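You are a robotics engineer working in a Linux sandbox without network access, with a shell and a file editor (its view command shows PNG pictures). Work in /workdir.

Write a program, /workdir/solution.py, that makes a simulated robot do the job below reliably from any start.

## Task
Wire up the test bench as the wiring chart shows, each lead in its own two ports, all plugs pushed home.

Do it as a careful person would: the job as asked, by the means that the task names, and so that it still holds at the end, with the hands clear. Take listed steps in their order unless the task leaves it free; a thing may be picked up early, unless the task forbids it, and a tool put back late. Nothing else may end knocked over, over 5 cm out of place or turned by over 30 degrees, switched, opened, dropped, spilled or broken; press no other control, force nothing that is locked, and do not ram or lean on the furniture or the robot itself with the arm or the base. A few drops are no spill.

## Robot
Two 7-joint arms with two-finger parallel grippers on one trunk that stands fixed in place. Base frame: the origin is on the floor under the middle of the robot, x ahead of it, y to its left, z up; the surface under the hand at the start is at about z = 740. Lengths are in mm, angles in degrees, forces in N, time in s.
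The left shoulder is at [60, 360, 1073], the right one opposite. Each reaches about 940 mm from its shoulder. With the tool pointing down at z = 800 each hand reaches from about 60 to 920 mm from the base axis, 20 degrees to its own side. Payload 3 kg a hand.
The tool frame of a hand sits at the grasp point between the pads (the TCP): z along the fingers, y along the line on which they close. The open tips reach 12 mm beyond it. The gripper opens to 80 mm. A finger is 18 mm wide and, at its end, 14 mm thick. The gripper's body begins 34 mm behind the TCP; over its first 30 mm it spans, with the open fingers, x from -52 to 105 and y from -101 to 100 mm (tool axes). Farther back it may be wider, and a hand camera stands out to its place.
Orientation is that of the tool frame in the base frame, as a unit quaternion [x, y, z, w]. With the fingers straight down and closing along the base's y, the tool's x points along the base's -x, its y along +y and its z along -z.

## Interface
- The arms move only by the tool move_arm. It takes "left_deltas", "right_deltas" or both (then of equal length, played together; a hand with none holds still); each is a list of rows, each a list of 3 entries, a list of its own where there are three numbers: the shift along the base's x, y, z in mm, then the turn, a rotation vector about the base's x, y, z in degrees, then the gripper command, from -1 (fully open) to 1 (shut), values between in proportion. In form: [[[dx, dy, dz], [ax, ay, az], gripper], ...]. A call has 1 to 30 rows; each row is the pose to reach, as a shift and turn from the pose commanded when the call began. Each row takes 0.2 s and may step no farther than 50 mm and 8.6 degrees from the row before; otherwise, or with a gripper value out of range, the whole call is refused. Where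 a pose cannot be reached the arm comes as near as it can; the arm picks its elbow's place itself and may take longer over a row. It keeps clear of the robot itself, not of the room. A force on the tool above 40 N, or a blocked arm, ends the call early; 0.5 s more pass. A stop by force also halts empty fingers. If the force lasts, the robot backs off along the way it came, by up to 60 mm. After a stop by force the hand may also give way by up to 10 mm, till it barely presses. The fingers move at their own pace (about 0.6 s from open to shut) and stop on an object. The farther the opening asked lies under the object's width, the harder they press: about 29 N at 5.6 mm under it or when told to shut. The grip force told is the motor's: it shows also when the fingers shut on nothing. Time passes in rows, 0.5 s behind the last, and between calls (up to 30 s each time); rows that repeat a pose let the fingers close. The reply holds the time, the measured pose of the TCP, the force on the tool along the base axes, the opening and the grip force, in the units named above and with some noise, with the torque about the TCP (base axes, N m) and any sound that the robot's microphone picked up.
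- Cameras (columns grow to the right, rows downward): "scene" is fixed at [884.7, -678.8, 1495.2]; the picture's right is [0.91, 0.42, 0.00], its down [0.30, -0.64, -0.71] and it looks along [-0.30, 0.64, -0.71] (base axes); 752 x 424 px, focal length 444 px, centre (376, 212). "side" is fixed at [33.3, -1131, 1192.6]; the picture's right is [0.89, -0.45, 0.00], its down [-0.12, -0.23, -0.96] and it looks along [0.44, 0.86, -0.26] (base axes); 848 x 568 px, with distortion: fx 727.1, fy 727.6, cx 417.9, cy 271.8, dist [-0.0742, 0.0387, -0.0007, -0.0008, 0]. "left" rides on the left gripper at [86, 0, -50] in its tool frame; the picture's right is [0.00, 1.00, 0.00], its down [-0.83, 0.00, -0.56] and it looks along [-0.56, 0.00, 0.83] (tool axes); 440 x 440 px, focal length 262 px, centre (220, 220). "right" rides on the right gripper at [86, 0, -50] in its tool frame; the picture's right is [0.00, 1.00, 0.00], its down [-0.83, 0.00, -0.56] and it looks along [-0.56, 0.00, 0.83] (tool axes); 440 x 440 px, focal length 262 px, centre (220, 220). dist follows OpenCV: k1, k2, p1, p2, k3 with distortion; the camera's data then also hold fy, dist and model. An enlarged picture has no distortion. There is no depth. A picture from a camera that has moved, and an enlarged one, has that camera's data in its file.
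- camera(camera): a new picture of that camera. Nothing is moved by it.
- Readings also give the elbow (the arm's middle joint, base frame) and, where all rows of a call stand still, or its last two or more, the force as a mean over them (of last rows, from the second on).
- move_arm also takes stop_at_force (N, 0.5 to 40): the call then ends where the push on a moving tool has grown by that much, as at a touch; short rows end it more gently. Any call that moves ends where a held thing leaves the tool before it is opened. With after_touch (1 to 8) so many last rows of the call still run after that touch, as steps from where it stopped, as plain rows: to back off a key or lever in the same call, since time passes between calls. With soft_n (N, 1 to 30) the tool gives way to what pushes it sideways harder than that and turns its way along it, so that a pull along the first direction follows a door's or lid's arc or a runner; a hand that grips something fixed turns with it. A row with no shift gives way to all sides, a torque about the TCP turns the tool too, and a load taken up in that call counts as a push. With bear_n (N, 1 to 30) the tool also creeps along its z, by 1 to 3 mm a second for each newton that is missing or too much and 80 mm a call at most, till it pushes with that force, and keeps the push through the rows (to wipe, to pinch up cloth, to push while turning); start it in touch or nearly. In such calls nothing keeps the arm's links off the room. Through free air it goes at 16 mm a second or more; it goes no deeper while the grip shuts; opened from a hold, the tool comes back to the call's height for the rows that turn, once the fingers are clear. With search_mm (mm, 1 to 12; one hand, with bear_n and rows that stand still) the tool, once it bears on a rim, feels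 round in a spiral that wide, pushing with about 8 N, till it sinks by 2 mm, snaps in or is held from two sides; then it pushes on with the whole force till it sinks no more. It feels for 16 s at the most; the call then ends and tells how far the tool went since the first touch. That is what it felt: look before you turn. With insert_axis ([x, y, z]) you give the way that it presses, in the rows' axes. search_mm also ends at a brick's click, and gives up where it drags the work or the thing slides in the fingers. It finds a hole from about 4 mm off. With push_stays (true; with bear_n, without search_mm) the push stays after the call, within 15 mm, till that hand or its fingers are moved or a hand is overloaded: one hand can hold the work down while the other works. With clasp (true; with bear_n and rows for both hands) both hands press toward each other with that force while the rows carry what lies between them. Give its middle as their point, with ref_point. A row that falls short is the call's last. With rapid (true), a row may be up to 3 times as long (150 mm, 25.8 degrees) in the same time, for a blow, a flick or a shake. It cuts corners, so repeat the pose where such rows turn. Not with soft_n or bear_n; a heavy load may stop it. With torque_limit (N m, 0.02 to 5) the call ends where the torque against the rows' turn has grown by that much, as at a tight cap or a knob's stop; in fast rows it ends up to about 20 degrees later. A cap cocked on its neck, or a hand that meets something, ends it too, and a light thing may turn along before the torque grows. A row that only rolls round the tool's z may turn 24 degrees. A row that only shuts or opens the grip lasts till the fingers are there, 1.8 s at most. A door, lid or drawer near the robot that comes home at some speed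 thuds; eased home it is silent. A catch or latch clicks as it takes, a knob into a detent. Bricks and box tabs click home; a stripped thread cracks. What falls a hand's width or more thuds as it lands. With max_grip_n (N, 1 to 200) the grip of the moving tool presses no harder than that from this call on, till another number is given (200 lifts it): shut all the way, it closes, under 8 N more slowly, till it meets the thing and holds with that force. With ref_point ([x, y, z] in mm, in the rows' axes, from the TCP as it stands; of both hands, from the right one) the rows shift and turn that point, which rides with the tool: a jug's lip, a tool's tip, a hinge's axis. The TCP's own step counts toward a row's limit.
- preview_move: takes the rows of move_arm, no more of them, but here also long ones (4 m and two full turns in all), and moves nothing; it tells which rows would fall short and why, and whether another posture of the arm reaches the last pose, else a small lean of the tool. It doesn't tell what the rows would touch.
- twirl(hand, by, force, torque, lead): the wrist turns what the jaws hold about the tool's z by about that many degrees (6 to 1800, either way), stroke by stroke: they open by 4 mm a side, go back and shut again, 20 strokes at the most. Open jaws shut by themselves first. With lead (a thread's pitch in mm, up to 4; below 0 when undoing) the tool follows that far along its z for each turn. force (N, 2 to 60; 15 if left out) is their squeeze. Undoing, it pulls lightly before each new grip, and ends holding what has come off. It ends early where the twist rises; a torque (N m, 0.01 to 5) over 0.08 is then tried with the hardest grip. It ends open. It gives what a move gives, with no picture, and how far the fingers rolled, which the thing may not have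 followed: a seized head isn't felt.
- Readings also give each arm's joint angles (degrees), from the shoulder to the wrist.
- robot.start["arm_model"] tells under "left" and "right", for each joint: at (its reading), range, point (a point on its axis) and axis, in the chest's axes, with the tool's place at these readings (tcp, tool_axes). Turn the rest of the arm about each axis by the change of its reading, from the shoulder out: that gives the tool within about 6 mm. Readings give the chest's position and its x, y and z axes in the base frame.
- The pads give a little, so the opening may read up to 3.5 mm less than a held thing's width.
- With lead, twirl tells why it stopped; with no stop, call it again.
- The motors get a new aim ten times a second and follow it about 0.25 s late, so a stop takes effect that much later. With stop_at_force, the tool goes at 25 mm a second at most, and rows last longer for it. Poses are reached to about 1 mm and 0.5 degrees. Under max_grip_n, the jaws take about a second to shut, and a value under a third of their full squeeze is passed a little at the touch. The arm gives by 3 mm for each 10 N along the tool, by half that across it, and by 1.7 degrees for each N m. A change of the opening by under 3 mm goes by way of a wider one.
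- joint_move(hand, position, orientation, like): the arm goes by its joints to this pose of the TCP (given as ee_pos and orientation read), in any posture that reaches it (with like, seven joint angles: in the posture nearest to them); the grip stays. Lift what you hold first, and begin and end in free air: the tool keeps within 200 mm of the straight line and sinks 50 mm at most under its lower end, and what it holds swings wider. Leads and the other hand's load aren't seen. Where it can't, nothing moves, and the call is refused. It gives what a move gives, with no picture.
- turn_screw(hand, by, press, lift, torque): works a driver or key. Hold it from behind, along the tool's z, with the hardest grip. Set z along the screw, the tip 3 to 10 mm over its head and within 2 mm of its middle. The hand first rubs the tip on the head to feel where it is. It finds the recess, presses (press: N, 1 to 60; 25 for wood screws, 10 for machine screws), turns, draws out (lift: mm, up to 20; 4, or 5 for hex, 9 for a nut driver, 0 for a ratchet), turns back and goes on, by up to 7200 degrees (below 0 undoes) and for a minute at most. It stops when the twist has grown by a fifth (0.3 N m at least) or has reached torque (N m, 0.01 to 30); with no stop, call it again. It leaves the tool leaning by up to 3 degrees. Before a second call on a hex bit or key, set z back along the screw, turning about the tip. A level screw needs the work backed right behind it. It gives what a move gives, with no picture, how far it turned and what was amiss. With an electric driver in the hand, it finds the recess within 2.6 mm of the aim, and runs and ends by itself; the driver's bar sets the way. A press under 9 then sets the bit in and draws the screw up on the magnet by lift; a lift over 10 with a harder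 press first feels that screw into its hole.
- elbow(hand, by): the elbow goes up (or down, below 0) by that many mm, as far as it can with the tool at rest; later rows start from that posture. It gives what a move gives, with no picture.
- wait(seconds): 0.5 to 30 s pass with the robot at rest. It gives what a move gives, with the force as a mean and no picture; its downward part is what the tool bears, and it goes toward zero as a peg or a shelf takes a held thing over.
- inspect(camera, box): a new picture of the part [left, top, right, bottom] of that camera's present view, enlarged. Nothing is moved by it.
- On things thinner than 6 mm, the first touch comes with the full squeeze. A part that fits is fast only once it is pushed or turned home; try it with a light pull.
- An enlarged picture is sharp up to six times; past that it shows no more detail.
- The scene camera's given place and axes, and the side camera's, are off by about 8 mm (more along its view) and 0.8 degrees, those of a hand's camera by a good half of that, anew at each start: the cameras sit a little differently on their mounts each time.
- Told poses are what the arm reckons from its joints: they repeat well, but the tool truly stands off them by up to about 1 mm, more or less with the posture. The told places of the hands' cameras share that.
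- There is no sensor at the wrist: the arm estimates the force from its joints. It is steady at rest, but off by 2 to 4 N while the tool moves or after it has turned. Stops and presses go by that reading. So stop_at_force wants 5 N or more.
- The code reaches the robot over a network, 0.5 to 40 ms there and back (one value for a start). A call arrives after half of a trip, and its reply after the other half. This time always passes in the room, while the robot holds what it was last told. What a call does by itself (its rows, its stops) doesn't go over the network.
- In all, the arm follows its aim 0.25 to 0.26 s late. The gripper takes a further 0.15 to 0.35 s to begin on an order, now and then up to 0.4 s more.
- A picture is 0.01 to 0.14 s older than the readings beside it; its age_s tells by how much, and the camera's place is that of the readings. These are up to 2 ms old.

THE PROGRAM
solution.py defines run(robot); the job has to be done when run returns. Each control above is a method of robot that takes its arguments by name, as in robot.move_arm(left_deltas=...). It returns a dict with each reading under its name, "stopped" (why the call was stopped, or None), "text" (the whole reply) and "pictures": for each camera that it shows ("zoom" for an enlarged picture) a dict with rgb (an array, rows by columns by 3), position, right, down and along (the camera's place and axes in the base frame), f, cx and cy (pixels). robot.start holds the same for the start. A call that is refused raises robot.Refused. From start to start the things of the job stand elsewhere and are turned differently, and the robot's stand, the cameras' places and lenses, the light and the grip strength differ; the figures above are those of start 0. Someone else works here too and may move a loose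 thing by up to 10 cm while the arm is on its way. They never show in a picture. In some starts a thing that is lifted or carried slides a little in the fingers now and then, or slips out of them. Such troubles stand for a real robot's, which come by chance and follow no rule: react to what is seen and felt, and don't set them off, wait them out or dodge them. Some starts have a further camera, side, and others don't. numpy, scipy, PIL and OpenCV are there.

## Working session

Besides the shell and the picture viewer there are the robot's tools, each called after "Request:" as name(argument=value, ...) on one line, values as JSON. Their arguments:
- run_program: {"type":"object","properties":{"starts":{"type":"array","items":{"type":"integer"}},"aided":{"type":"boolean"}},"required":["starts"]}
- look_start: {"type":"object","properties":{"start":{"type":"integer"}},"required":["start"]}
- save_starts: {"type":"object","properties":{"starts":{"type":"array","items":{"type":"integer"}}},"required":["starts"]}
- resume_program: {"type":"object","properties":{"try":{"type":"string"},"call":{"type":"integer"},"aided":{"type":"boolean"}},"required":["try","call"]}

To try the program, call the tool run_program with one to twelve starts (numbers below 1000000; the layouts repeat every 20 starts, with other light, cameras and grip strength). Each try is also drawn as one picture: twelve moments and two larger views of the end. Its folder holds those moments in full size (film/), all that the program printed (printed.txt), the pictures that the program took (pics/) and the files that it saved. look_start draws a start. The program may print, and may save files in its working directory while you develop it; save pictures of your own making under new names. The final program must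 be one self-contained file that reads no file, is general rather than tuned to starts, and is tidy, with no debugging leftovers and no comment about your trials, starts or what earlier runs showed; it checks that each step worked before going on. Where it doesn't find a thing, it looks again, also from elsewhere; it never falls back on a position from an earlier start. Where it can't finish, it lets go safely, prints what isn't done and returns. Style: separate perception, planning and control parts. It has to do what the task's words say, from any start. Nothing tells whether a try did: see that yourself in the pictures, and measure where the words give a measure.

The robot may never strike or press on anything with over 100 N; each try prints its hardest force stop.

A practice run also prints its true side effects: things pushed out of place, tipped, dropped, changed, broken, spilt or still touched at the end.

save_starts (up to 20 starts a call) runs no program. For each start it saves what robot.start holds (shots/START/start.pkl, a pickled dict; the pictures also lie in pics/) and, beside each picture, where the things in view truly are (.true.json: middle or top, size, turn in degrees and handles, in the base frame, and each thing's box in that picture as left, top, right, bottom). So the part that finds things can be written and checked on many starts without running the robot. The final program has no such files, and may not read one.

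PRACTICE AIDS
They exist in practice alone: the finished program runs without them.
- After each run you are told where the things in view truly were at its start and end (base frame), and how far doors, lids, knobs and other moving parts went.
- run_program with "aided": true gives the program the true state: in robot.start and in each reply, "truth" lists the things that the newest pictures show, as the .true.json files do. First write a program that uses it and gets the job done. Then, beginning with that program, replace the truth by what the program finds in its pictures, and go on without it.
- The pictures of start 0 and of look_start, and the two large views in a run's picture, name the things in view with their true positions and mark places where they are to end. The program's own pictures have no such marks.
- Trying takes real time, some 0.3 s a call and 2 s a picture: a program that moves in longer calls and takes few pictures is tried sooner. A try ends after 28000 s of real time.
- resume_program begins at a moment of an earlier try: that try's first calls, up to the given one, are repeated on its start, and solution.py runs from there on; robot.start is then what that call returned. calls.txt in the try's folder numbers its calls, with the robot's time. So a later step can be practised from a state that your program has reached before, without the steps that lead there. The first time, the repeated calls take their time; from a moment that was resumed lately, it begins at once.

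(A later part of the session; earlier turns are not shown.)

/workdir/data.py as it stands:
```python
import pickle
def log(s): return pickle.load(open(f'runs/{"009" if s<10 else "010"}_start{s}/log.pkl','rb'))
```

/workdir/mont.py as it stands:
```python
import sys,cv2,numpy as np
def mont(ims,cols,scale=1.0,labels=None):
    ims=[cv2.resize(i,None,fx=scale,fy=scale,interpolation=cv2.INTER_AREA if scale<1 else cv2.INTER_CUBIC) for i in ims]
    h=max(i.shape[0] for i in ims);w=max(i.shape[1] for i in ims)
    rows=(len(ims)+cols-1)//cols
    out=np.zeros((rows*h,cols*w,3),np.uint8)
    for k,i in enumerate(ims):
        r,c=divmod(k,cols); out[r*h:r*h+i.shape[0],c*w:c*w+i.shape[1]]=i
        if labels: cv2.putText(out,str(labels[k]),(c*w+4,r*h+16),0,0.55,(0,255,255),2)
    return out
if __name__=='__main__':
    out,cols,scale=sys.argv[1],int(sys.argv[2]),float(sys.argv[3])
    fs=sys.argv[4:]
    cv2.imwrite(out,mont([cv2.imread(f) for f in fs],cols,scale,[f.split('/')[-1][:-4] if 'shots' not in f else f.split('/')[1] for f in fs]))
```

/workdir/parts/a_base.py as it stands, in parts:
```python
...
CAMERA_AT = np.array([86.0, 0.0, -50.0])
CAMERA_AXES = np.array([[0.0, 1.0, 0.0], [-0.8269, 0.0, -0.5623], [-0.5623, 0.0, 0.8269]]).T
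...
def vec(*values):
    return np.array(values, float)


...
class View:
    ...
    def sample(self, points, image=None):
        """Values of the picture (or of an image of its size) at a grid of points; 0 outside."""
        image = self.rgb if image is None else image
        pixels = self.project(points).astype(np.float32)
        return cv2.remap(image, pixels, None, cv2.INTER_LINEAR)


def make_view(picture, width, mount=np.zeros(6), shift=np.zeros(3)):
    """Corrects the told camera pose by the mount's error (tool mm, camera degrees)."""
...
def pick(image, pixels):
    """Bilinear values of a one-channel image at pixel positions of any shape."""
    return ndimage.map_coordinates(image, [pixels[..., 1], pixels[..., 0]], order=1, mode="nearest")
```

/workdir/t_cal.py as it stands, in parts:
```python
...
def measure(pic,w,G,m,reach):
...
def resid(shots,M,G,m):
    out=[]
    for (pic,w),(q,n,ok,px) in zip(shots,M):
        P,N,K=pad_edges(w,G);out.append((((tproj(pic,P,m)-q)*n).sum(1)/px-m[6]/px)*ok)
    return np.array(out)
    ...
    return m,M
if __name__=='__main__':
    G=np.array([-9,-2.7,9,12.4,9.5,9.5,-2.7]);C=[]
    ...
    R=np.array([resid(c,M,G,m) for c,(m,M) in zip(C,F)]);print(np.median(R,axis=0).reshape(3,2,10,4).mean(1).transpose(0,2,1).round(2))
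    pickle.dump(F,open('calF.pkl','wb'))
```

View /workdir/v/a.png

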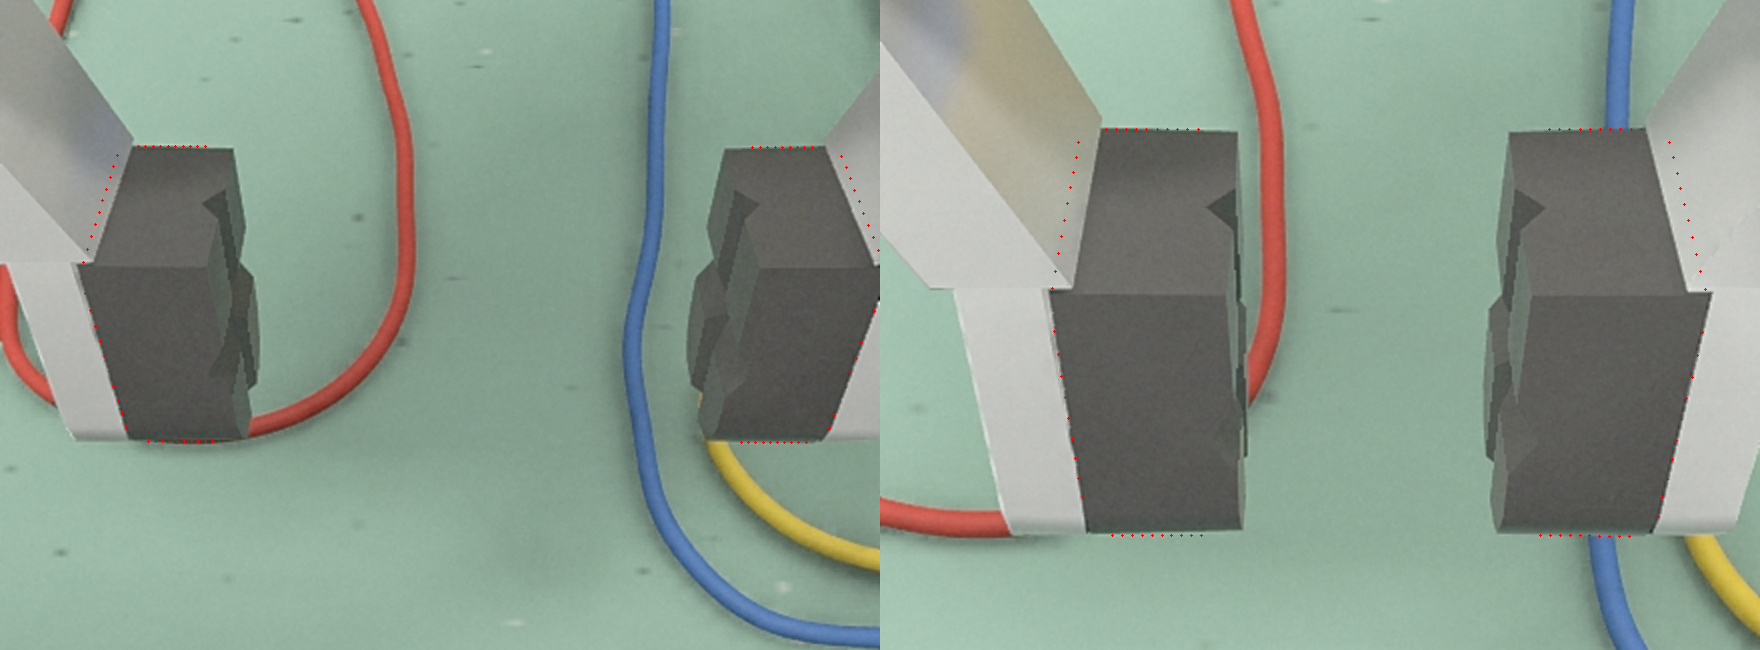

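```bash
cd /workdir; cat > t2.py <<'E'
import t_cal
from t_cal import *
def edges(G):
    xa,za0,za1,dzb,y30,y31,y40,y41,z4,x3=G
    return np.array([[[xa,2.5,za0],[xa,7.3,za1]],[[9,2.5,12.3-dzb],[9,8,12.3+dzb]],[[x3,y30,-1],[x3,y31,11]],[[-7.5,y40,z4],[7.5,y41,z4]]])
def pad_edges(width,G):
    E=edges(G);P=[];N=[];K=[]
    for s in(-1,1):
        for t in np.linspace(0,1,10):
            q=E[:,0]*(1-t)+E[:,1]*t;q[:,1]=s*(q[:,1]+width/2);P+=list(q)
            N+= [(-.6,0,-.8),(.6,0,.8),(0,s,0),(0,s,0)];K+=[0,1,2,3]
    return np.array(P),np.array(N),np.array(K)
t_cal.pad_edges=pad_edges
G=np.array([-9,-2.7,-2.8,0,9.5,9.5,8.2,8.2,-2.9,9.]);C=[]
for s in range(20):
    L=log(s)
    for side,ks in(('left',(4,5,2)),('right',(8,9,6))):
        C.append([(L[k]['pic'],L[k]['st'][side+'_width']) for k in ks])
ms=np.array([m for m,M in pickle.load(open('calF.pkl','rb'))])
from scipy.sparse import lil_matrix
for reach in (1.5,1,.8):
    Ms=[[measure(p,w,G,m,reach) for p,w in c] for c,m in zip(C,ms)]
    def R(c,M,G,m): return np.r_[(resid(c,M,G,m)/np.array([.1,.1,.25])[:,None]).ravel(),m[:3]/6,m[3:6]/.45,m[6]]
    for it in range(4):
        rows=[];rs=[]
        for i,(c,M,m) in enumerate(zip(C,Ms,ms)):
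            r=R(c,M,G,m);J=np.zeros((len(r),10+7*40))
            for k in range(10): J[:,k]=(R(c,M,G+1e-4*np.eye(10)[k],m)-r)/1e-4
            for k in range(7): J[:,10+7*i+k]=(R(c,M,G,m+1e-4*np.eye(7)[k])-r)/1e-4
            w=1/np.sqrt(1+r**2);w[-7:]=1;rows.append(J*w[:,None]);rs.append(r*w)
        J=np.vstack(rows);r=np.concatenate(rs);H=J.T@J;H[8,8]+=1;H[9,9]+=100
        g=J.T@r;g[8]+=G[8]+2.9;g[9]+=100*(G[9]-9)
        d=-np.linalg.solve(H,g);G=G+d[:10];ms=ms+d[10:].reshape(40,7)
    print(G.round(2),ms.mean(0).round(2),ms.std(0).round(2))
Rr=np.array([resid(c,M,G,m) for c,m,M in zip(C,ms,Ms)]);print(np.median(Rr,axis=0).reshape(3,2,10,4).mean(1).transpose(0,2,1).round(2));print(np.median(abs(Rr),axis=(0,2)))
print(ms.round(2));pickle.dump(ms,open('mounts.pkl','wb'))
E
python3 t2.py
```

```text
[-7.9  -3.29 -3.42  0.06  9.44  9.44  8.03  8.05 -3.64  9.32] [ 0.6   0.02  1.49  0.07  0.   -0.02  0.31] [4.42 2.79 5.19 0.24 0.31 0.27 0.16]
[-7.9  -3.29 -3.42  0.06  9.44  9.43  8.01  8.05 -3.59  9.3 ] [ 0.61  0.04  1.54  0.04 -0.   -0.02  0.28] [4.42 2.79 5.21 0.23 0.31 0.27 0.16]
[-7.89 -3.3  -3.43  0.06  9.44  9.43  8.02  8.05 -3.59  9.31] [ 0.62  0.03  1.54  0.03 -0.   -0.02  0.28] [4.42 2.79 5.21 0.23 0.31 0.27 0.16]
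[[[-0.   -0.    0.   -0.   -0.   -0.    0.    0.   -0.    0.  ]
  [-0.01 -0.01 -0.01 -0.01 -0.   -0.    0.    0.   -0.   -0.01]
  [ 0.01  0.    0.01  0.01  0.01  0.01 -0.    0.01 -0.    0.03]
  [ 0.2  -0.01 -0.01 -0.01 -0.    0.    0.01  0.    0.    0.02]]

 [[ 0.    0.   -0.    0.   -0.    0.    0.    0.01  0.   -0.  ]
  [-0.   -0.02 -0.01  0.01  0.01  0.    0.    0.    0.    0.  ]
  [ 0.01  0.01  0.   -0.01 -0.   -0.01 -0.01 -0.01 -0.01 -0.01]
  [ 0.07 -0.01 -0.01 -0.01 -0.01 -0.01 -0.   -0.01 -0.    0.  ]]

 [[-0.01 -0.01 -0.01 -0.01 -0.02 -0.01 -0.02 -0.01 -0.   -0.  ]
  [ 0.03  0.03  0.03  0.03  0.03  0.03  0.03  0.03  0.02  0.04]
  [-0.06 -0.06 -0.05 -0.05 -0.04 -0.03 -0.01 -0.01  0.01  0.08]
  [ 0.23 -0.03 -0.04 -0.04 -0.03 -0.02 -0.02 -0.01 -0.02 -0.02]]]
[0.02565862 0.02514293 0.04645452]
[[ 2.360e+00 -1.560e+00 -1.040e+00  2.100e-01 -5.500e-01 -2.300e-01
   6.000e-02]
 [ 4.000e-02  1.970e+00 -1.420e+00 -4.100e-01  8.000e-02 -7.000e-02
   4.600e-01]
 [ 5.490e+00 -2.900e-01 -1.440e+00  2.800e-01 -3.900e-01 -5.800e-01
   1.000e-01]
 [ 3.400e-01 -1.660e+00  1.900e-01  2.000e-02  2.400e-01  2.100e-01
   2.200e-01]
 [ 4.950e+00 -2.270e+00 -4.290e+00 -1.000e-02  1.000e-01 -2.300e-01
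   4.100e-01]
 [ 2.580e+00 -3.310e+00 -2.590e+00  1.100e-01  2.800e-01  1.000e-01
   1.900e-01]
 [-3.670e+00  2.990e+00  4.840e+00  2.300e-01  4.000e-02 -1.200e-01
   1.700e-01]
 [-5.620e+00  3.290e+00  5.860e+00  3.000e-01 -2.800e-01  3.800e-01
   2.600e-01]
 [ 6.260e+00 -4.700e+00 -7.050e+00 -2.300e-01  3.400e-01 -2.500e-01
   4.000e-02]
 [ 9.020e+00 -3.900e+00  1.800e+00 -0.000e+00 -4.800e-01  3.500e-01
   2.300e-01]
 [-3.830e+00  1.640e+00  1.157e+01 -2.500e-01 -3.600e-01 -3.000e-02
  -1.000e-02]
 [ 6.850e+00 -2.880e+00 -1.580e+00 -3.000e-02 -2.200e-01 -5.900e-01
   2.500e-01]
 [-5.800e-01  4.640e+00  6.080e+00 -3.000e-02  1.000e-01  1.100e-01
   1.800e-01]
 [-1.100e+00 -9.700e-01  9.500e-01  1.800e-01  1.000e-01  1.700e-01
   2.800e-01]
 [-4.550e+00  3.770e+00  1.112e+01 -4.200e-01 -1.000e-02  2.000e-01
  -3.000e-02]
 [ 3.170e+00  2.460e+00 -2.540e+00 -2.800e-01  1.600e-01  4.900e-01
   2.400e-01]
 [ 5.230e+00 -4.170e+00 -5.430e+00 -1.200e-01 -3.000e-02  2.000e-02
   3.400e-01]
 [-6.620e+00  4.600e+00  1.562e+01  5.200e-01 -1.700e-01  1.000e-01
   3.400e-01]
 [-2.960e+00  1.140e+00  4.570e+00  1.800e-01 -7.000e-02  2.800e-01
   1.900e-01]
 [-2.240e+00  6.300e-01  1.000e-02  1.000e-02 -4.900e-01  3.700e-01
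   3.900e-01]
 [-9.360e+00  1.140e+00  6.860e+00  2.000e-02  2.900e-01  3.100e-01
   3.000e-01]
 [-4.350e+00 -3.180e+00  1.030e+00  1.200e-01  2.200e-01 -2.800e-01
   4.200e-01]
 [-3.470e+00  9.400e-01  5.940e+00 -2.000e-01  5.200e-01 -3.600e-01
   3.700e-01]
 [ 3.840e+00  5.100e-01 -4.590e+00 -4.300e-01  4.000e-02 -3.000e-02
   7.100e-01]
 [ 2.760e+00 -1.180e+00 -4.060e+00 -1.700e-01  1.800e-01 -1.300e-01
   3.800e-01]
 [ 7.030e+00 -4.520e+00  1.530e+00  2.300e-01  3.300e-01 -1.600e-01
   3.200e-01]
 [ 2.580e+00  5.110e+00 -9.900e-01  1.300e-01  4.500e-01 -8.000e-02
   4.600e-01]
 [-5.370e+00 -1.420e+00  1.027e+01  1.900e-01  1.800e-01  1.900e-01
   1.800e-01]
 [ 3.140e+00  3.000e+00 -4.170e+00  1.400e-01  3.000e-02 -3.100e-01
   4.700e-01]
 [-1.150e+00  2.350e+00  3.960e+00  2.900e-01  5.100e-01  1.000e-02
   4.400e-01]
 [ 3.500e+00  1.710e+00  4.620e+00  2.700e-01 -4.200e-01 -2.900e-01
   4.000e-02]
 [ 3.400e+00 -1.680e+00 -6.080e+00  1.000e-01  3.400e-01  1.000e-01
   5.900e-01]
 [ 2.770e+00  4.190e+00  1.720e+00 -3.400e-01 -5.400e-01  1.000e-01
   2.400e-01]
 [-1.900e-01 -2.220e+00 -1.610e+00 -2.000e-01 -2.400e-01 -4.000e-01
   5.400e-01]
 [ 1.850e+00 -9.800e-01  2.320e+00  1.000e-02 -9.000e-02 -1.000e-01
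   2.000e-01]
 [ 7.470e+00 -2.240e+00 -1.500e-01  4.200e-01 -1.700e-01 -3.500e-01
   2.000e-01]
 [-2.770e+00 -2.290e+00  2.470e+00  6.000e-02  4.700e-01 -4.600e-01
   2.200e-01]
 [ 5.080e+00 -2.170e+00 -4.760e+00  2.900e-01  2.000e-01  2.500e-01
   5.100e-01]
 [-4.200e+00  3.600e+00  4.300e+00 -1.000e-01 -3.600e-01  1.700e-01
   2.200e-01]
 [-2.820e+00 -8.300e-01  7.920e+00  3.100e-01 -3.300e-01  2.100e-01
   1.800e-01]]
```

```bash
cd /workdir; sed -i '/^PAD_HALF, PAD_TOP/d' parts/a_base.py; cat > parts/b_calib.py <<'E'

# ----------------------------------------------------------------------------------------------
# Perception: a hand camera's place on its mount, from the outlines of the black finger pads
# ----------------------------------------------------------------------------------------------

# Each edge of a pad: its two ends (y counted from the pad's face) and its outward direction.
PAD_EDGES = np.array([
    [[-8.45, 2.5, -3.70], [-8.45, 7.0, -3.82], [-0.6, 0.0, -0.8]],
    [[8.45, 2.5, 11.84], [8.45, 8.0, 11.96], [0.6, 0.0, 0.8]],
    [[8.75, 9.44, -1.4], [8.75, 9.43, 10.6], [0.0, 1.0, 0.0]],
    [[-6.5, 8.02, -4.0], [6.95, 8.05, -4.0], [0.0, 1.0, 0.0]]])
PAD_RANGE = 95.0


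def pad_outline(width, count):
    """Points on the pads' edges, with each edge's direction and outward side (tool frame)."""
    points, along, outward = [], [], []
    for side, (first, last, out) in itertools.product((-1, 1), PAD_EDGES):
        mirror = vec(1, side, 1)
        points += list((np.linspace(first, last, count) + vec(0, width / 2, 0)) * mirror)
        along += [(last - first) * mirror] * count
        outward += [out * mirror] * count
    return np.array(points), np.array(along), np.array(outward)


def project_tool(picture, points, mount):
    axes = CAMERA_AXES @ Rotation.from_rotvec(mount[3:6], degrees=True).as_matrix()
    local = (points - CAMERA_AT - mount[:3]) @ axes
    return vec(picture["cx"], picture["cy"]) - 0.5 + picture["f"] * local[..., :2] / local[..., 2:]


def smooth_grey(picture):
    return cv2.GaussianBlur(picture["rgb"].astype(np.float32).mean(2), (0, 0), 0.8)


def rough_mount(shots):
    """The camera shift, on a grid, that puts the pads' outline on dark-to-bright steps."""
    steps = np.arange(-22.0, 22.1, 1.0)
    shifts = np.array(list(itertools.product(steps, steps[8:-8], steps)))[:, None]
    score = -(shifts[:, 0] ** 2).sum(1) / 2500
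    for picture, width in shots:
        points, _, outward = pad_outline(width, 3)
        level = np.log(smooth_grey(picture) + 10)
        inner, outer = (pick(level, project_tool(picture, points + gap * outward - shifts, np.zeros(6)))
                        for gap in (-1.2, 1.2))
        score += np.clip(outer - inner, -0.5, 0.5).mean(1) - 0.3 * inner.mean(1)
    return np.r_[shifts[score.argmax(), 0], 0, 0, 0]


def find_pad_edges(picture, width, mount, reach):
    """Outline points with the pixels where their edges truly lie, and the edges' normals."""
    points, along, outward = pad_outline(width, 10)
    pixels = project_tool(picture, points, mount)
    tangent = project_tool(picture, points + 0.01 * along, mount) - pixels
    normal = tangent[:, ::-1] * vec(-1, 1) / np.linalg.norm(tangent, axis=1)[:, None]
    normal *= np.sign(((project_tool(picture, points + outward, mount) - pixels) * normal).sum(1))[:, None]
    span = reach * picture["f"] / PAD_RANGE + 1
    offsets = np.arange(-span, span, 0.1)
    profile = pick(smooth_grey(picture), pixels[:, None] + offsets[:, None] * normal[:, None])
    slope = ndimage.gaussian_filter1d(profile, 10, axis=1, order=1, mode="nearest")
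    best = slope.argmax(1)
    seen = ((slope.max(1) > 0.24) & (best > 2) & (best < len(offsets) - 3)
            & (pixels > 3).all(1) & (pixels < picture["rgb"].shape[0] - 4).all(1))
    return points[seen], (pixels + offsets[best, None] * normal)[seen], normal[seen]


def fit_mount(shots):
    """The mount's error from (picture, opening) pairs, or None if the pads don't fit."""
    def misfit(state, edges):
        return np.concatenate([
            (((project_tool(picture, points, state) - pixels) * normal).sum(1) - state[6])
            * PAD_RANGE / picture["f"] for (picture, _), (points, pixels, normal) in zip(shots, edges)])

    state = np.r_[rough_mount(shots), 0.3]
    spread = vec(6, 4, 6, 0.3, 0.3, 0.3, 1)
    for reach in (2.0, 1.2, 0.8):
        edges = [find_pad_edges(picture, width, state, reach) for picture, width in shots]
        state = least_squares(lambda s: np.r_[misfit(s, edges) / 0.1, s / spread], state, loss="soft_l1").x
    fitting = (np.abs(misfit(state, edges)) < 0.2).sum()
    return state[:6] if fitting > 48 * len(shots) else None

E
cat > dev.py <<'E'
import glob,pickle,sys,time
for _f in sorted(glob.glob('/workdir/parts/*.py')): exec(compile(open(_f).read(),_f,'exec'))
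from data import log
from mont import mont
np.set_printoptions(suppress=True,precision=2,linewidth=200)
def views(s):
    L=log(s);M=pickle.load(open('/workdir/mounts.pkl','rb'));out=[]
    for l in L:
        sd=l['side'];B=[make_view(x['pic'],0).tcp-np.array(x['st'][sd+'_ee_pos']) for x in L if x['side']==sd]
        out.append(make_view(l['pic'],l['st'][sd+'_width'],M[2*s+(sd=='right')],np.median(B,0)))
    return out
def topview(v,x1,y1,h,w,s=1.,z=745.):
    I,J=np.mgrid[:h,:w];return v.sample(np.stack([x1-I*s,y1-J*s,0*I+z],-1))
def save(n,im): cv2.imwrite(f'/workdir/v/{n}.png',np.ascontiguousarray(im[...,::-1] if im.ndim==3 else im))
E
cat > t3.py <<'E'
from dev import *
old=pickle.load(open('mounts.pkl','rb'));ms=[]
t=time.time()
for s in range(20):
    L=log(s)
    for side,ks in(('left',(4,5,2)),('right',(8,9,6))):
        ms.append(fit_mount([(L[k]['pic'],L[k]['st'][side+'_width']) for k in ks]))
ms=np.array(ms);print(time.time()-t,ms.mean(0),ms.std(0),(ms-old[:,:6]).std(0));pickle.dump(ms,open('mounts.pkl','wb'))
for s in (0,1,2):
    L=log(s);print([ (make_view(x['pic'],0).tcp-np.array(x['st'][x['side']+'_ee_pos'])).round(1).tolist() for x in L])
out=[]
for s in range(20):
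    V=views(s);im=np.hstack([topview(V[1],920,400,170,270,2,772),topview(V[7],920,-140,170,190,2,772)]);out.append(im)
save('a',mont(out,4,1,list(range(20))))
E
python3 t3.py
```

```text
121.18519711494446 [-0.08  0.02  1.02  0.13  0.   -0.03] [4.4  2.77 5.26 0.23 0.31 0.27] [0.09 0.05 0.12 0.07 0.03 0.02]
[[-0.6, 1.1, -0.3], [-0.5, 1.2, -0.4], [-0.8, 1.1, -0.5], [-0.8, 1.1, -0.5], [-0.7, 1.3, -0.1], [-0.6, 1.3, -0.2], [-0.6, -0.3, -0.0], [-0.2, 0.0, 0.0], [-0.3, 0.1, -0.1], [-0.3, 0.1, -0.1]]
[[-1.5, 0.1, -0.7], [-1.5, -0.2, -0.2], [-1.3, 0.0, -0.6], [-1.4, 0.1, -0.7], [-0.8, -0.2, 0.0], [-0.8, -0.3, 0.0], [-0.4, -0.1, -0.0], [-0.1, -0.4, -0.2], [0.0, -0.3, -0.2], [0.0, -0.3, -0.1]]
[[-1.0, 0.3, -0.0], [-0.8, 0.2, -0.1], [-1.2, 0.5, -0.1], [-1.2, 0.5, -0.1], [-0.9, 0.1, -0.1], [-0.9, 0.2, 0.1], [-0.3, -0.3, 0.3], [-0.4, -0.3, 0.3], [-0.2, 0.0, 0.3], [-0.2, -0.1, 0.3]]
```

View /workdir/v/a.png

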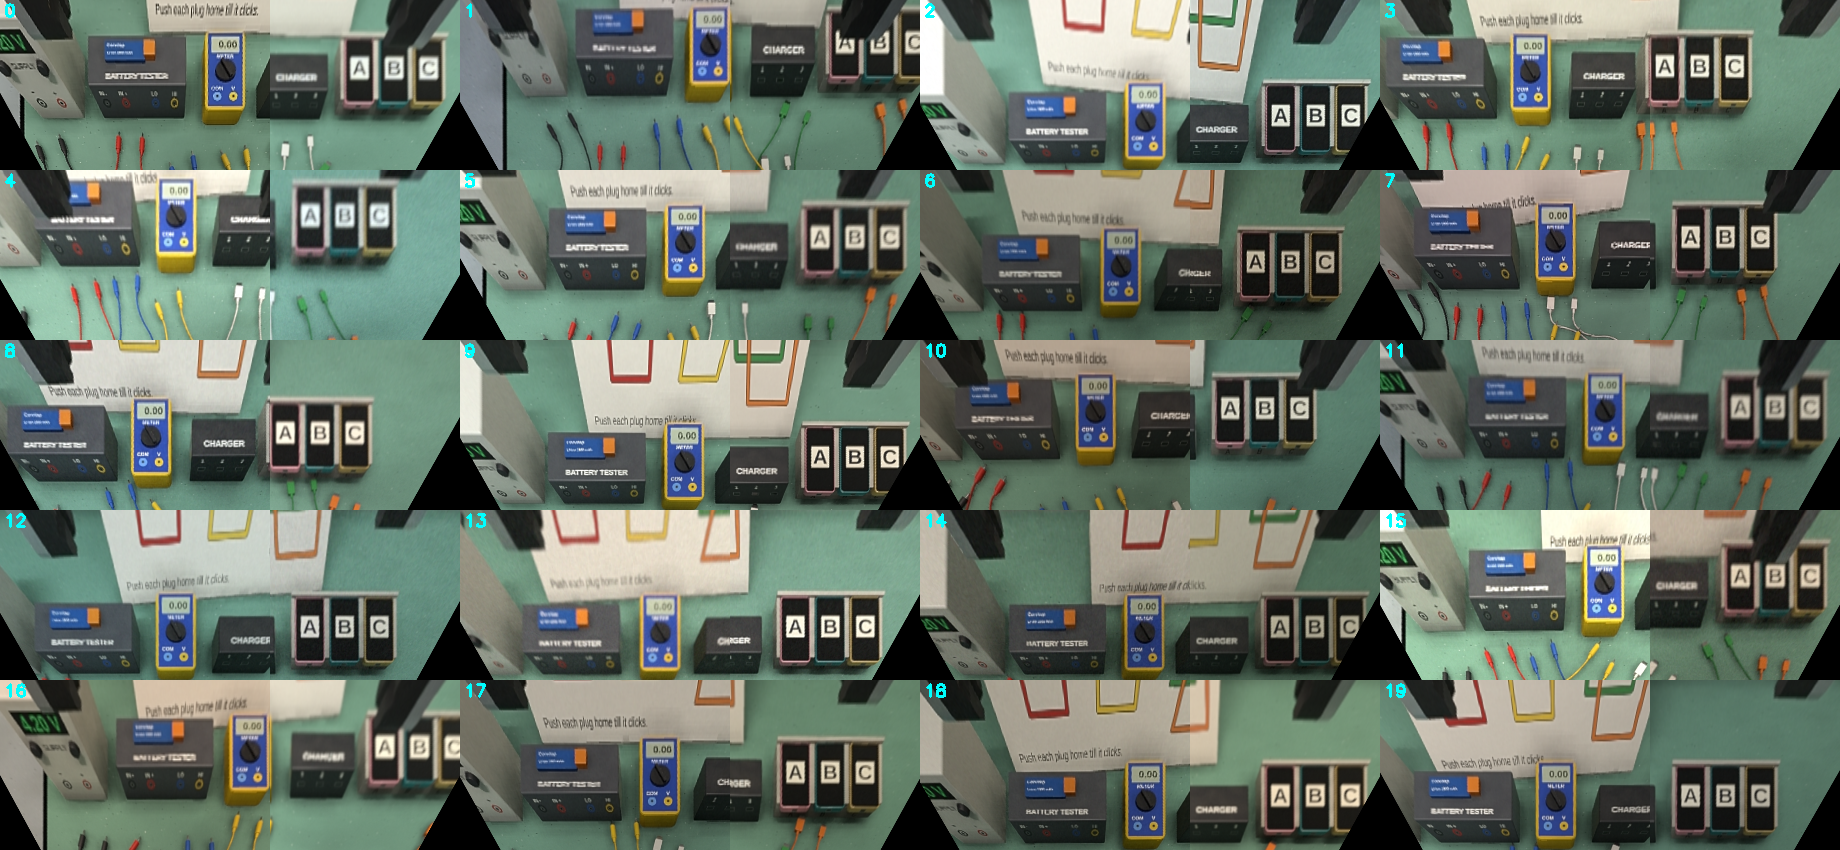

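```bash
cd /workdir; cat > t4.py <<'E'
from dev import *
M=pickle.load(open('mounts.pkl','rb'))
L=pickle.load(open('runs/004_start0/log.pkl','rb'))
print(L[0].keys())
for i,l in enumerate(L): print(i,l.get('side'),np.array(l['p']).round(),round(l['pic']['f']),np.array(l['pic']['along']).round(2))
save('a',mont([l['pic']['rgb'][::-1,::-1].copy() for l in L if l['pic']['rgb'].shape[1]==440],7,.55,[i for i,l in enumerate(L) if l['pic']['rgb'].shape[1]==440]))
E
python3 t4.py
```

```text
dict_keys(['side', 'pic', 'p', 'q'])
0 side [ 451. -450.  961.] 1606 [ 0.44  0.86 -0.26]
1 side [ 450. -449.  960.] 1606 [ 0.44  0.86 -0.26]
2 left [650. 280. 830.] 262 [ 0.76 -0.   -0.66]
3 left [650. 210. 850.] 262 [ 0.6   0.35 -0.72]
4 left [649. 350. 850.] 262 [ 0.61 -0.35 -0.71]
5 left [720. 280. 931.] 262 [ 0.24  0.   -0.97]
6 left [650. 140. 830.] 262 [ 0.75  0.01 -0.66]
7 left [650.  70. 850.] 262 [ 0.6   0.35 -0.72]
8 left [650. 210. 850.] 262 [ 0.61 -0.35 -0.72]
9 left [720. 140. 930.] 262 [ 0.24  0.   -0.97]
10 left [650.  20. 830.] 262 [ 0.75  0.01 -0.66]
11 left [649. -50. 850.] 262 [ 0.6   0.35 -0.72]
12 left [650.  90. 850.] 262 [ 0.6  -0.35 -0.72]
13 left [717.  22. 928.] 262 [ 0.26 -0.01 -0.97]
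14 left [546. 303. 948.] 524 [ 0.58 -0.01 -0.82]
15 left [546. 303. 948.] 524 [ 0.58 -0.01 -0.82]
16 left [546. 303. 948.] 524 [ 0.58 -0.01 -0.82]
17 left [546. 303. 948.] 524 [ 0.58 -0.01 -0.82]
18 left [546. 303. 948.] 524 [ 0.58 -0.01 -0.82]
19 right [ 650. -159.  830.] 262 [ 0.75 -0.   -0.66]
20 right [ 650. -230.  850.] 262 [ 0.6   0.35 -0.71]
21 right [650. -90. 850.] 262 [ 0.6  -0.35 -0.72]
22 right [ 720. -160.  930.] 262 [ 0.25  0.   -0.97]
23 right [ 650. -339.  830.] 262 [ 0.76  0.   -0.65]
24 right [ 650. -410.  850.] 262 [ 0.61  0.35 -0.71]
25 right [ 650. -270.  850.] 262 [ 0.6  -0.35 -0.72]
26 right [ 720. -340.  930.] 262 [ 0.24 -0.   -0.97]
27 right [ 550. -300.  950.] 524 [ 0.56  0.   -0.83]
28 right [ 550. -300.  950.] 524 [ 0.56  0.   -0.83]
29 right [ 550. -300.  950.] 524 [ 0.56  0.   -0.83]
30 right [ 550. -300.  950.] 524 [ 0.56  0.   -0.83]
31 right [ 550. -300.  950.] 524 [ 0.56  0.   -0.83]
```

View /workdir/v/a.png

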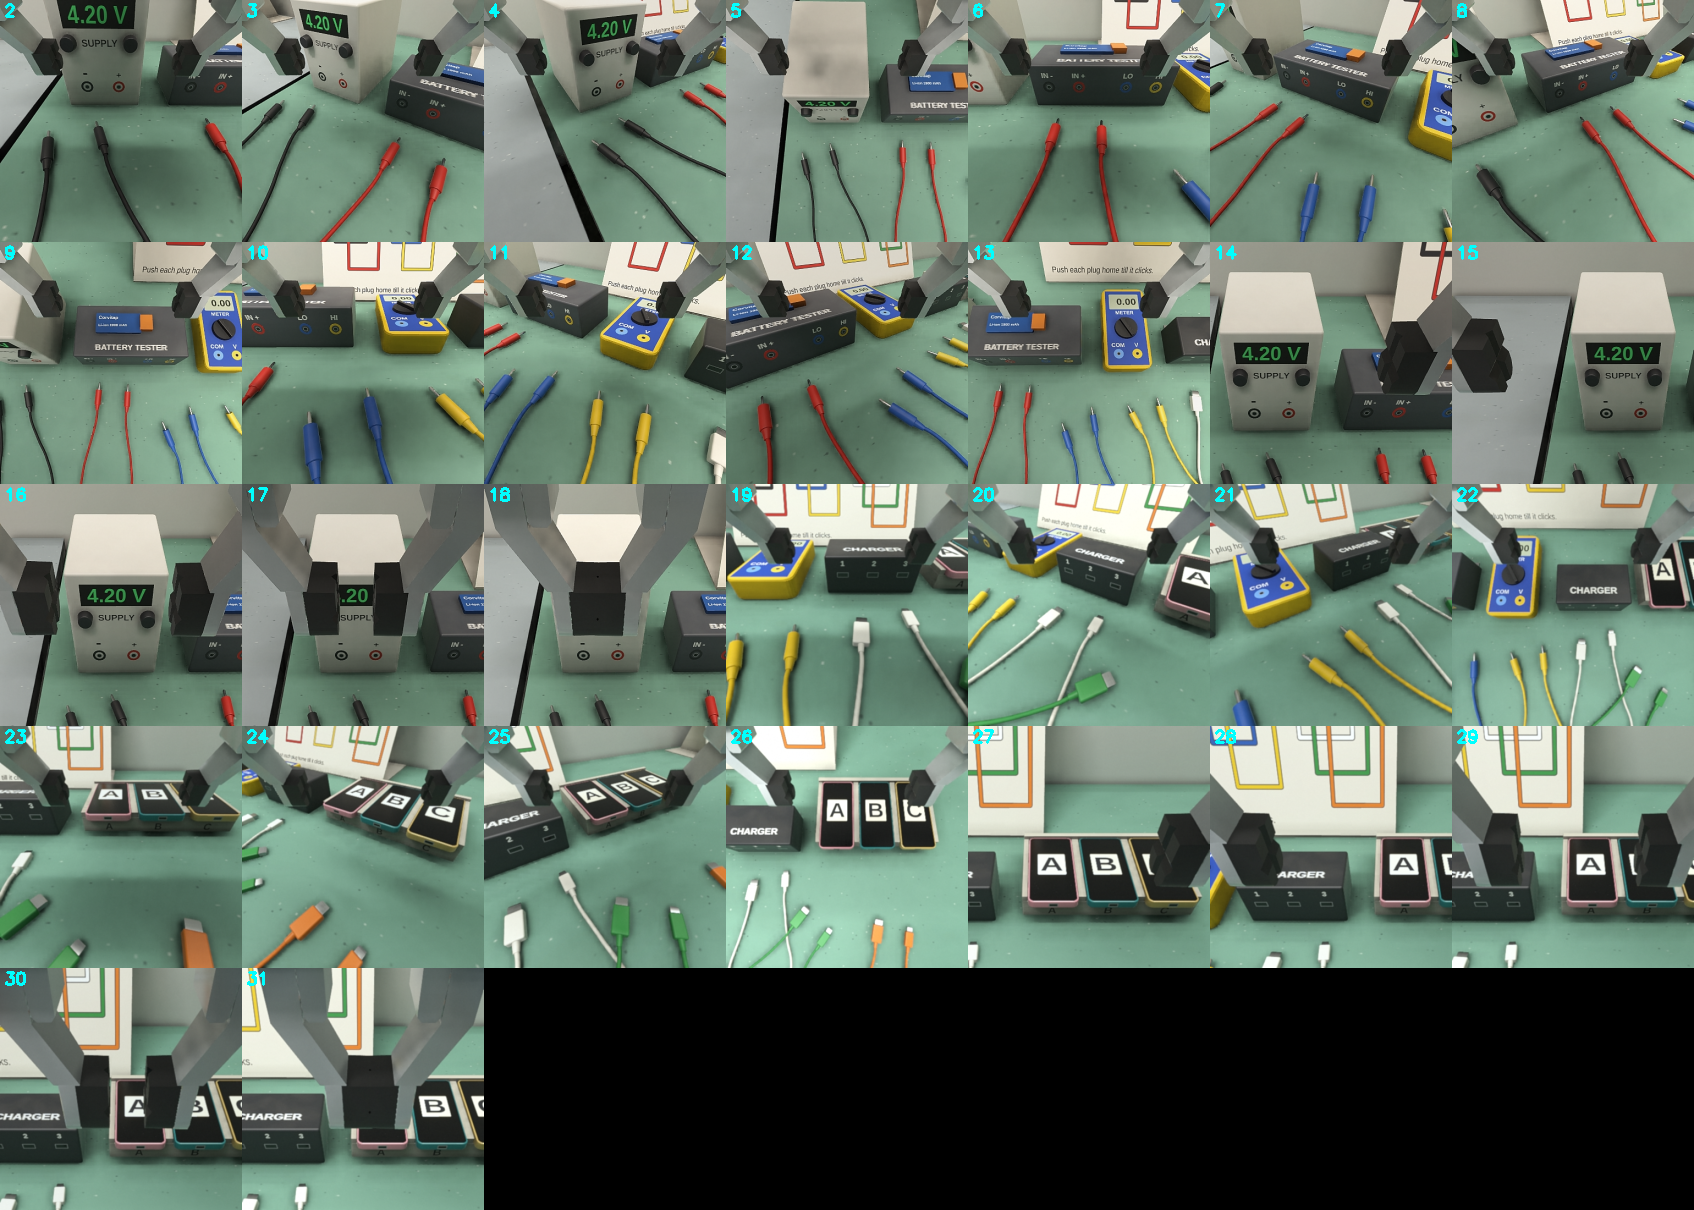

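```bash
cd /workdir; cat > t4.py <<'E'
from dev import *
M=pickle.load(open('mounts.pkl','rb'))
L=pickle.load(open('runs/004_start0/log.pkl','rb'))
def V(i):
    l=L[i];r=l['side']=='right';return make_view(l['pic'],80,M[int(r)],vec(-.3,0,0) if r else vec(-.7,1.2,-.3))
def ticks(im,a0,b0,s):
    im=im.copy()
    for a in range(int(np.ceil((a0-im.shape[1]*s)/10))*10,int(a0)+1,10):
        u=int(round((a0-a)/s));cv2.line(im,(u,0),(u,8),(255,255,0),1)
        if a%20==0: cv2.putText(im,str(a),(u-12,20),0,.35,(255,255,0),1)
    for b in range(int(np.ceil((b0-im.shape[0]*s)/10))*10,int(b0)+1,10):
        u=int(round((b0-b)/s));cv2.line(im,(0,u),(8,u),(255,255,0),1);cv2.putText(im,str(b),(9,u+4),0,.35,(255,255,0),1)
    return im
def front(v,x,y1,z1,w,h,s=.33333):
    I,J=np.mgrid[:int(h/s),:int(w/s)];return ticks((255*(v.sample(np.stack([0*I+x,y1-J*s,z1-I*s],-1))/255)**.7).astype(np.uint8),y1,z1,s)
def top(v,z,y1,x1,w,h,s=.33333):
    return ticks((255*(topview(v,x1,y1,int(h/s),int(w/s),s,z)/255)**.7).astype(np.uint8),y1,x1,s)
if __name__=='__main__':
    rows=[mont([front(V(i),718,360,875,130,145) for i in (2,3,4,15)],4),mont([front(V(i),718,225,805,205,75) for i in (6,7,12)],3),mont([front(V(i),718,-115,805,150,75) for i in (19,20,21,30)],4),mont([front(V(i),718,-275,790,205,55) for i in (23,24,25)],3)]
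    W=max(r.shape[1] for r in rows);save('a',np.vstack([np.pad(r,((0,0),(0,W-r.shape[1]),(0,0))) for r in rows]))
    save('b',np.hstack([top(V(13),772,5,875,115,190),top(V(22),772,5,875,115,190),top(V(26),773.5,-270,875,240,190),top(V(22),794,-120,875,140,190)]))
E
python3 t4.py
```

```text
(no output)
```

View /workdir/v/a.png

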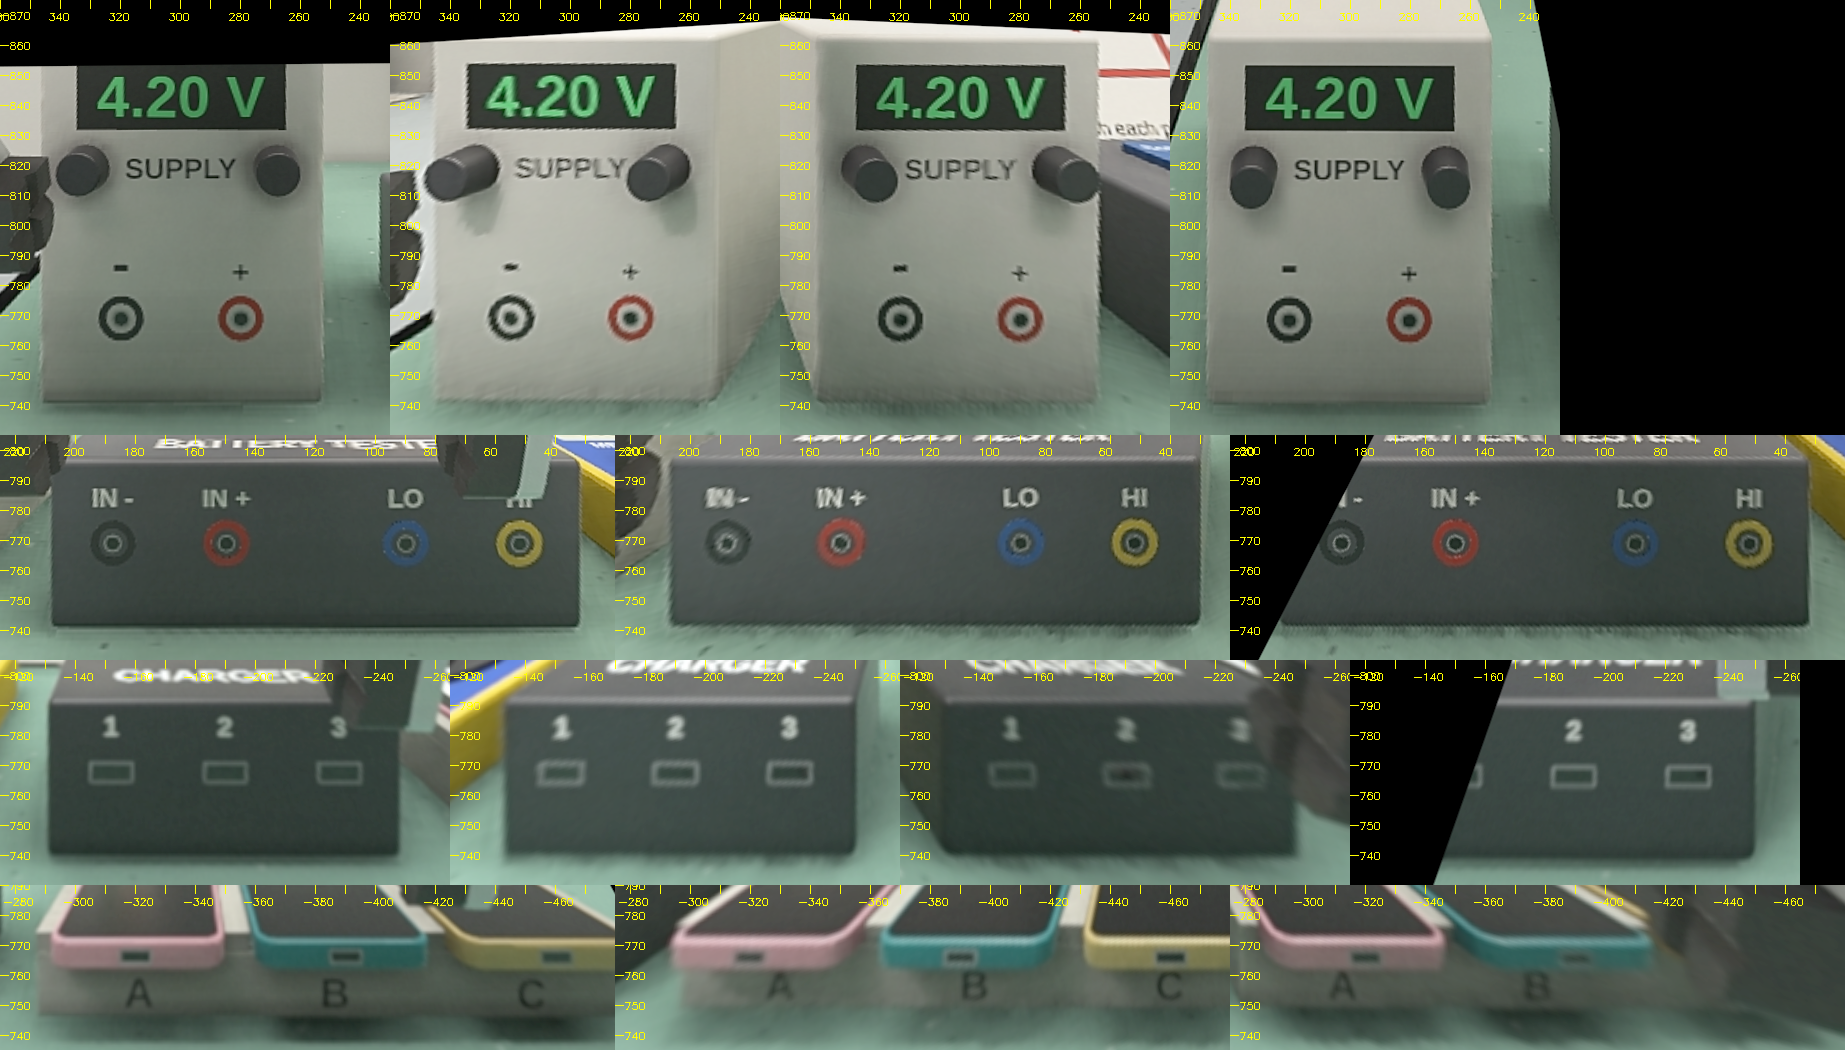

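View /workdir/v/b.png

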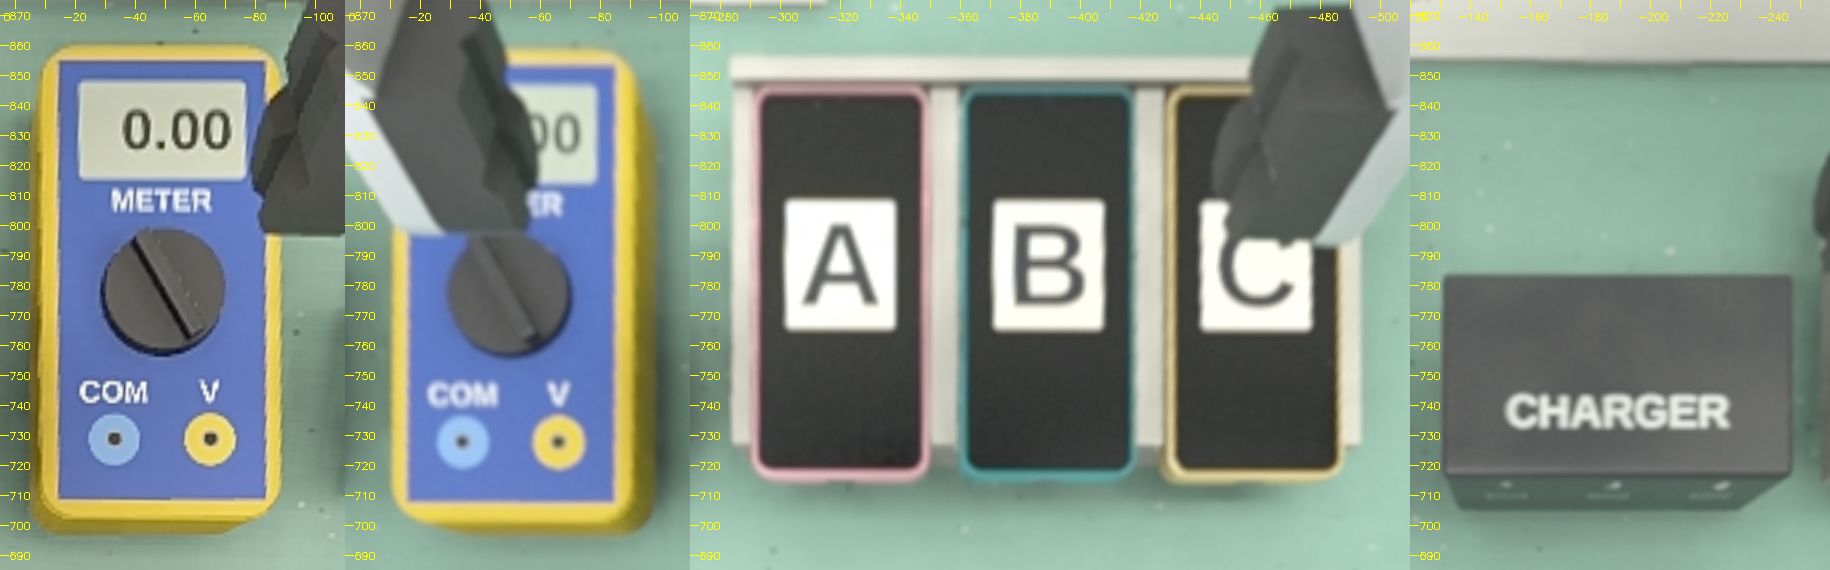

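```bash
cd /workdir; python3 - <<'E'
import pickle
for r in ('005','006','007'):
    try: L=pickle.load(open(f'runs/{r}_start0/log.pkl','rb'))
    except Exception as e: print(e);continue
    for i,l in enumerate(L):
        sd=l['side']
        if sd not in('left','right'): continue
        print(r,i,sd,l['st'][sd+'_ee_pos'],l['st'][sd+'_width'],[(t['name'][:3],t['centre'],t.get('foot_top_z'),t['tilt']) for t in (l['truth'] or []) if 'plug' in t['name'] and t['centre'][2]>752])
E
cut -c1-330 runs/006_start0/printed.txt | grep -i -E "snap|since" | head; cut -c1-330 runs/007_start0/printed.txt | grep -i -E "snap|since"; grep -n -A22 "^def run" runs/007_start0/solution.py | head -60
```

```text
search t 15.6 [706.5 150.1 778.3] F [-1.3 -1.1 -1.7] T [0.07, 0.04, 0.12] w 9.7 28.6 ['the left tool went since the first touch: [13.5, 0.5, 1.9]', 'heard: snap', 'stops so far: 1, the hardest at 40 N', 'stopped in row 3 (left hand): it sank and bears again, or is held from two sides; the commanded pose is now the measured one']
search t 34.2 [705.7  90.  778.7] F [-4.7 -1.2  0.7] T [0.03, -0.69, 0.01] w 9.7 28.7 ['the left tool went since the first touch: [6.2, 0.0, 0.4]', 'heard: snap', 'stops so far: 1, the hardest at 40 N', 'stopped in row 3 (left hand): it sank and bears again, or is held from two sides; the commanded pose is now the measured one']
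search t 54.8 [ 704.9 -152.5  778.8] F [-1.4  1.2  0.7] T [-0.33, 0.05, -0.09] w 15.0 28.4 ['the right tool went since the first touch: [6.5, 0.2, 0.9]', 'heard: snap', 'stops so far: 1, the hardest at 40 N', 'stopped in row 3 (right hand): it sank and bears again, or is held from two sides; the commanded pose is now the measure
search t 72.9 [ 706.7 -319.5  778.8] F [-2.8  0.9  0.5] T [0.0, -0.02, 0.02] w 11.2 29.4 ['the right tool went since the first touch: [5.9, 1.6, 0.3]', 'heard: snap', 'stops so far: 1, the hardest at 40 N', 'stopped in row 3 (right hand): it sank and bears again, or is held from two sides; the commanded pose is now the measured 
search t 21.7 [703.4 319.9 781.3] F [-0.2 -0.2 -0.9] T [-0.14, 0.15, -0.3] w 9.9 29.0 ['the left tool went since the first touch: [5.7, 0.1, 0.3]', 'heard: snap', 'stopped in row 3 (left hand): it sank and bears again, or is held from two sides; the commanded pose is now the measured one']
search t 45.1 [718.4 -34.  788.7] F [ 7.9  6.9 -2.2] T [-0.8, -0.11, -0.33] w 9.7 28.9 ['the left tool went since the first touch: [0.1, 1.0, -13.0]', 'heard: snap', 'stopped in row 3 (left hand): it sank and bears again, or is held from two sides; the commanded pose is now the measured one']
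search t 92.2 [693.1 -70.5 778.9] F [-1.9 -0.4  2. ] T [0.24, 0.29, 0.2] w 2.3 28.5 ['the right tool went since the first touch: [-9.4, -2.7, -10.5]', 'stopped in row 3 (right hand): it sank and bears again, or is held from two sides; the commanded pose is now the measured one']
42:def run(robot):
43-    L=Arm(robot,'left');Rr=Arm(robot,'right')
44-    def side(a,r=130):
45-        c=robot.start['pictures']['side'];u,v=proj(c,a.p+[-30,0,10])
46-        a.snap([int(u-r),int(v-r),int(u+r),int(v+r)],'side')
47-    def spin(a,ang):
48-        R0=a.R.copy()
49-        for k in (1,2): a.go(R=R0@Rot.from_euler('z',ang*k/2,degrees=True).as_matrix(),astep=8)
50-    def pick(a,c,yaw,tilt,fromfront):
51-        t=np.radians(tilt);down=9*np.sin(t)+12.4*np.cos(t)
52-        g=np.array([c[0],c[1],0])+(11.3-fromfront)*dirv(yaw);R=Rdown(yaw,tilt,True)
53-        a.go(g+[0,0,830],R,w=30);a.snap();a.go(g+[0,0,740+down+6],R);a.say('above')
54-        a.go(g+[0,0,740+down+0.8],R,step=2,stop_at_force=6);a.say('down');a.snap([110,200,330,420])
55-        a.grip(0);a.say('grip');dz=a.p[2]-745.5
56-        a.go(a.p+[0,0,30]);a.say('lift');a.snap([110,200,330,420])
57-        return dz
58-    sg={'left':1,'right':-1}
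59-    a=L
60-    a.go([560,300,950]);spin(a,180);a.say('flipped');print(a.o['left_joint angles'])
61-    dz=pick(a,(656,299),18,38,15)
62-    P=np.array([718,320,770])+[-28-8,0,dz];R=Rdown(0,38,True)
63-    a.go(P+[-50,0,0],R);a.snap();a.go(P,R);a.go(P,R);a.say('pre');a.snap([110,150,330,370])
64-    a.rows([[[0,0,0],[0,0,0],1]]*3,bear_n=15,search_mm=4,insert_axis=[1,0,0]);a.say('search');a.snap([110,150,330,370]);side(a)Traceback (most recent call last):
  File "<stdin>", line 8, in <module>
KeyError: 'truth'
```

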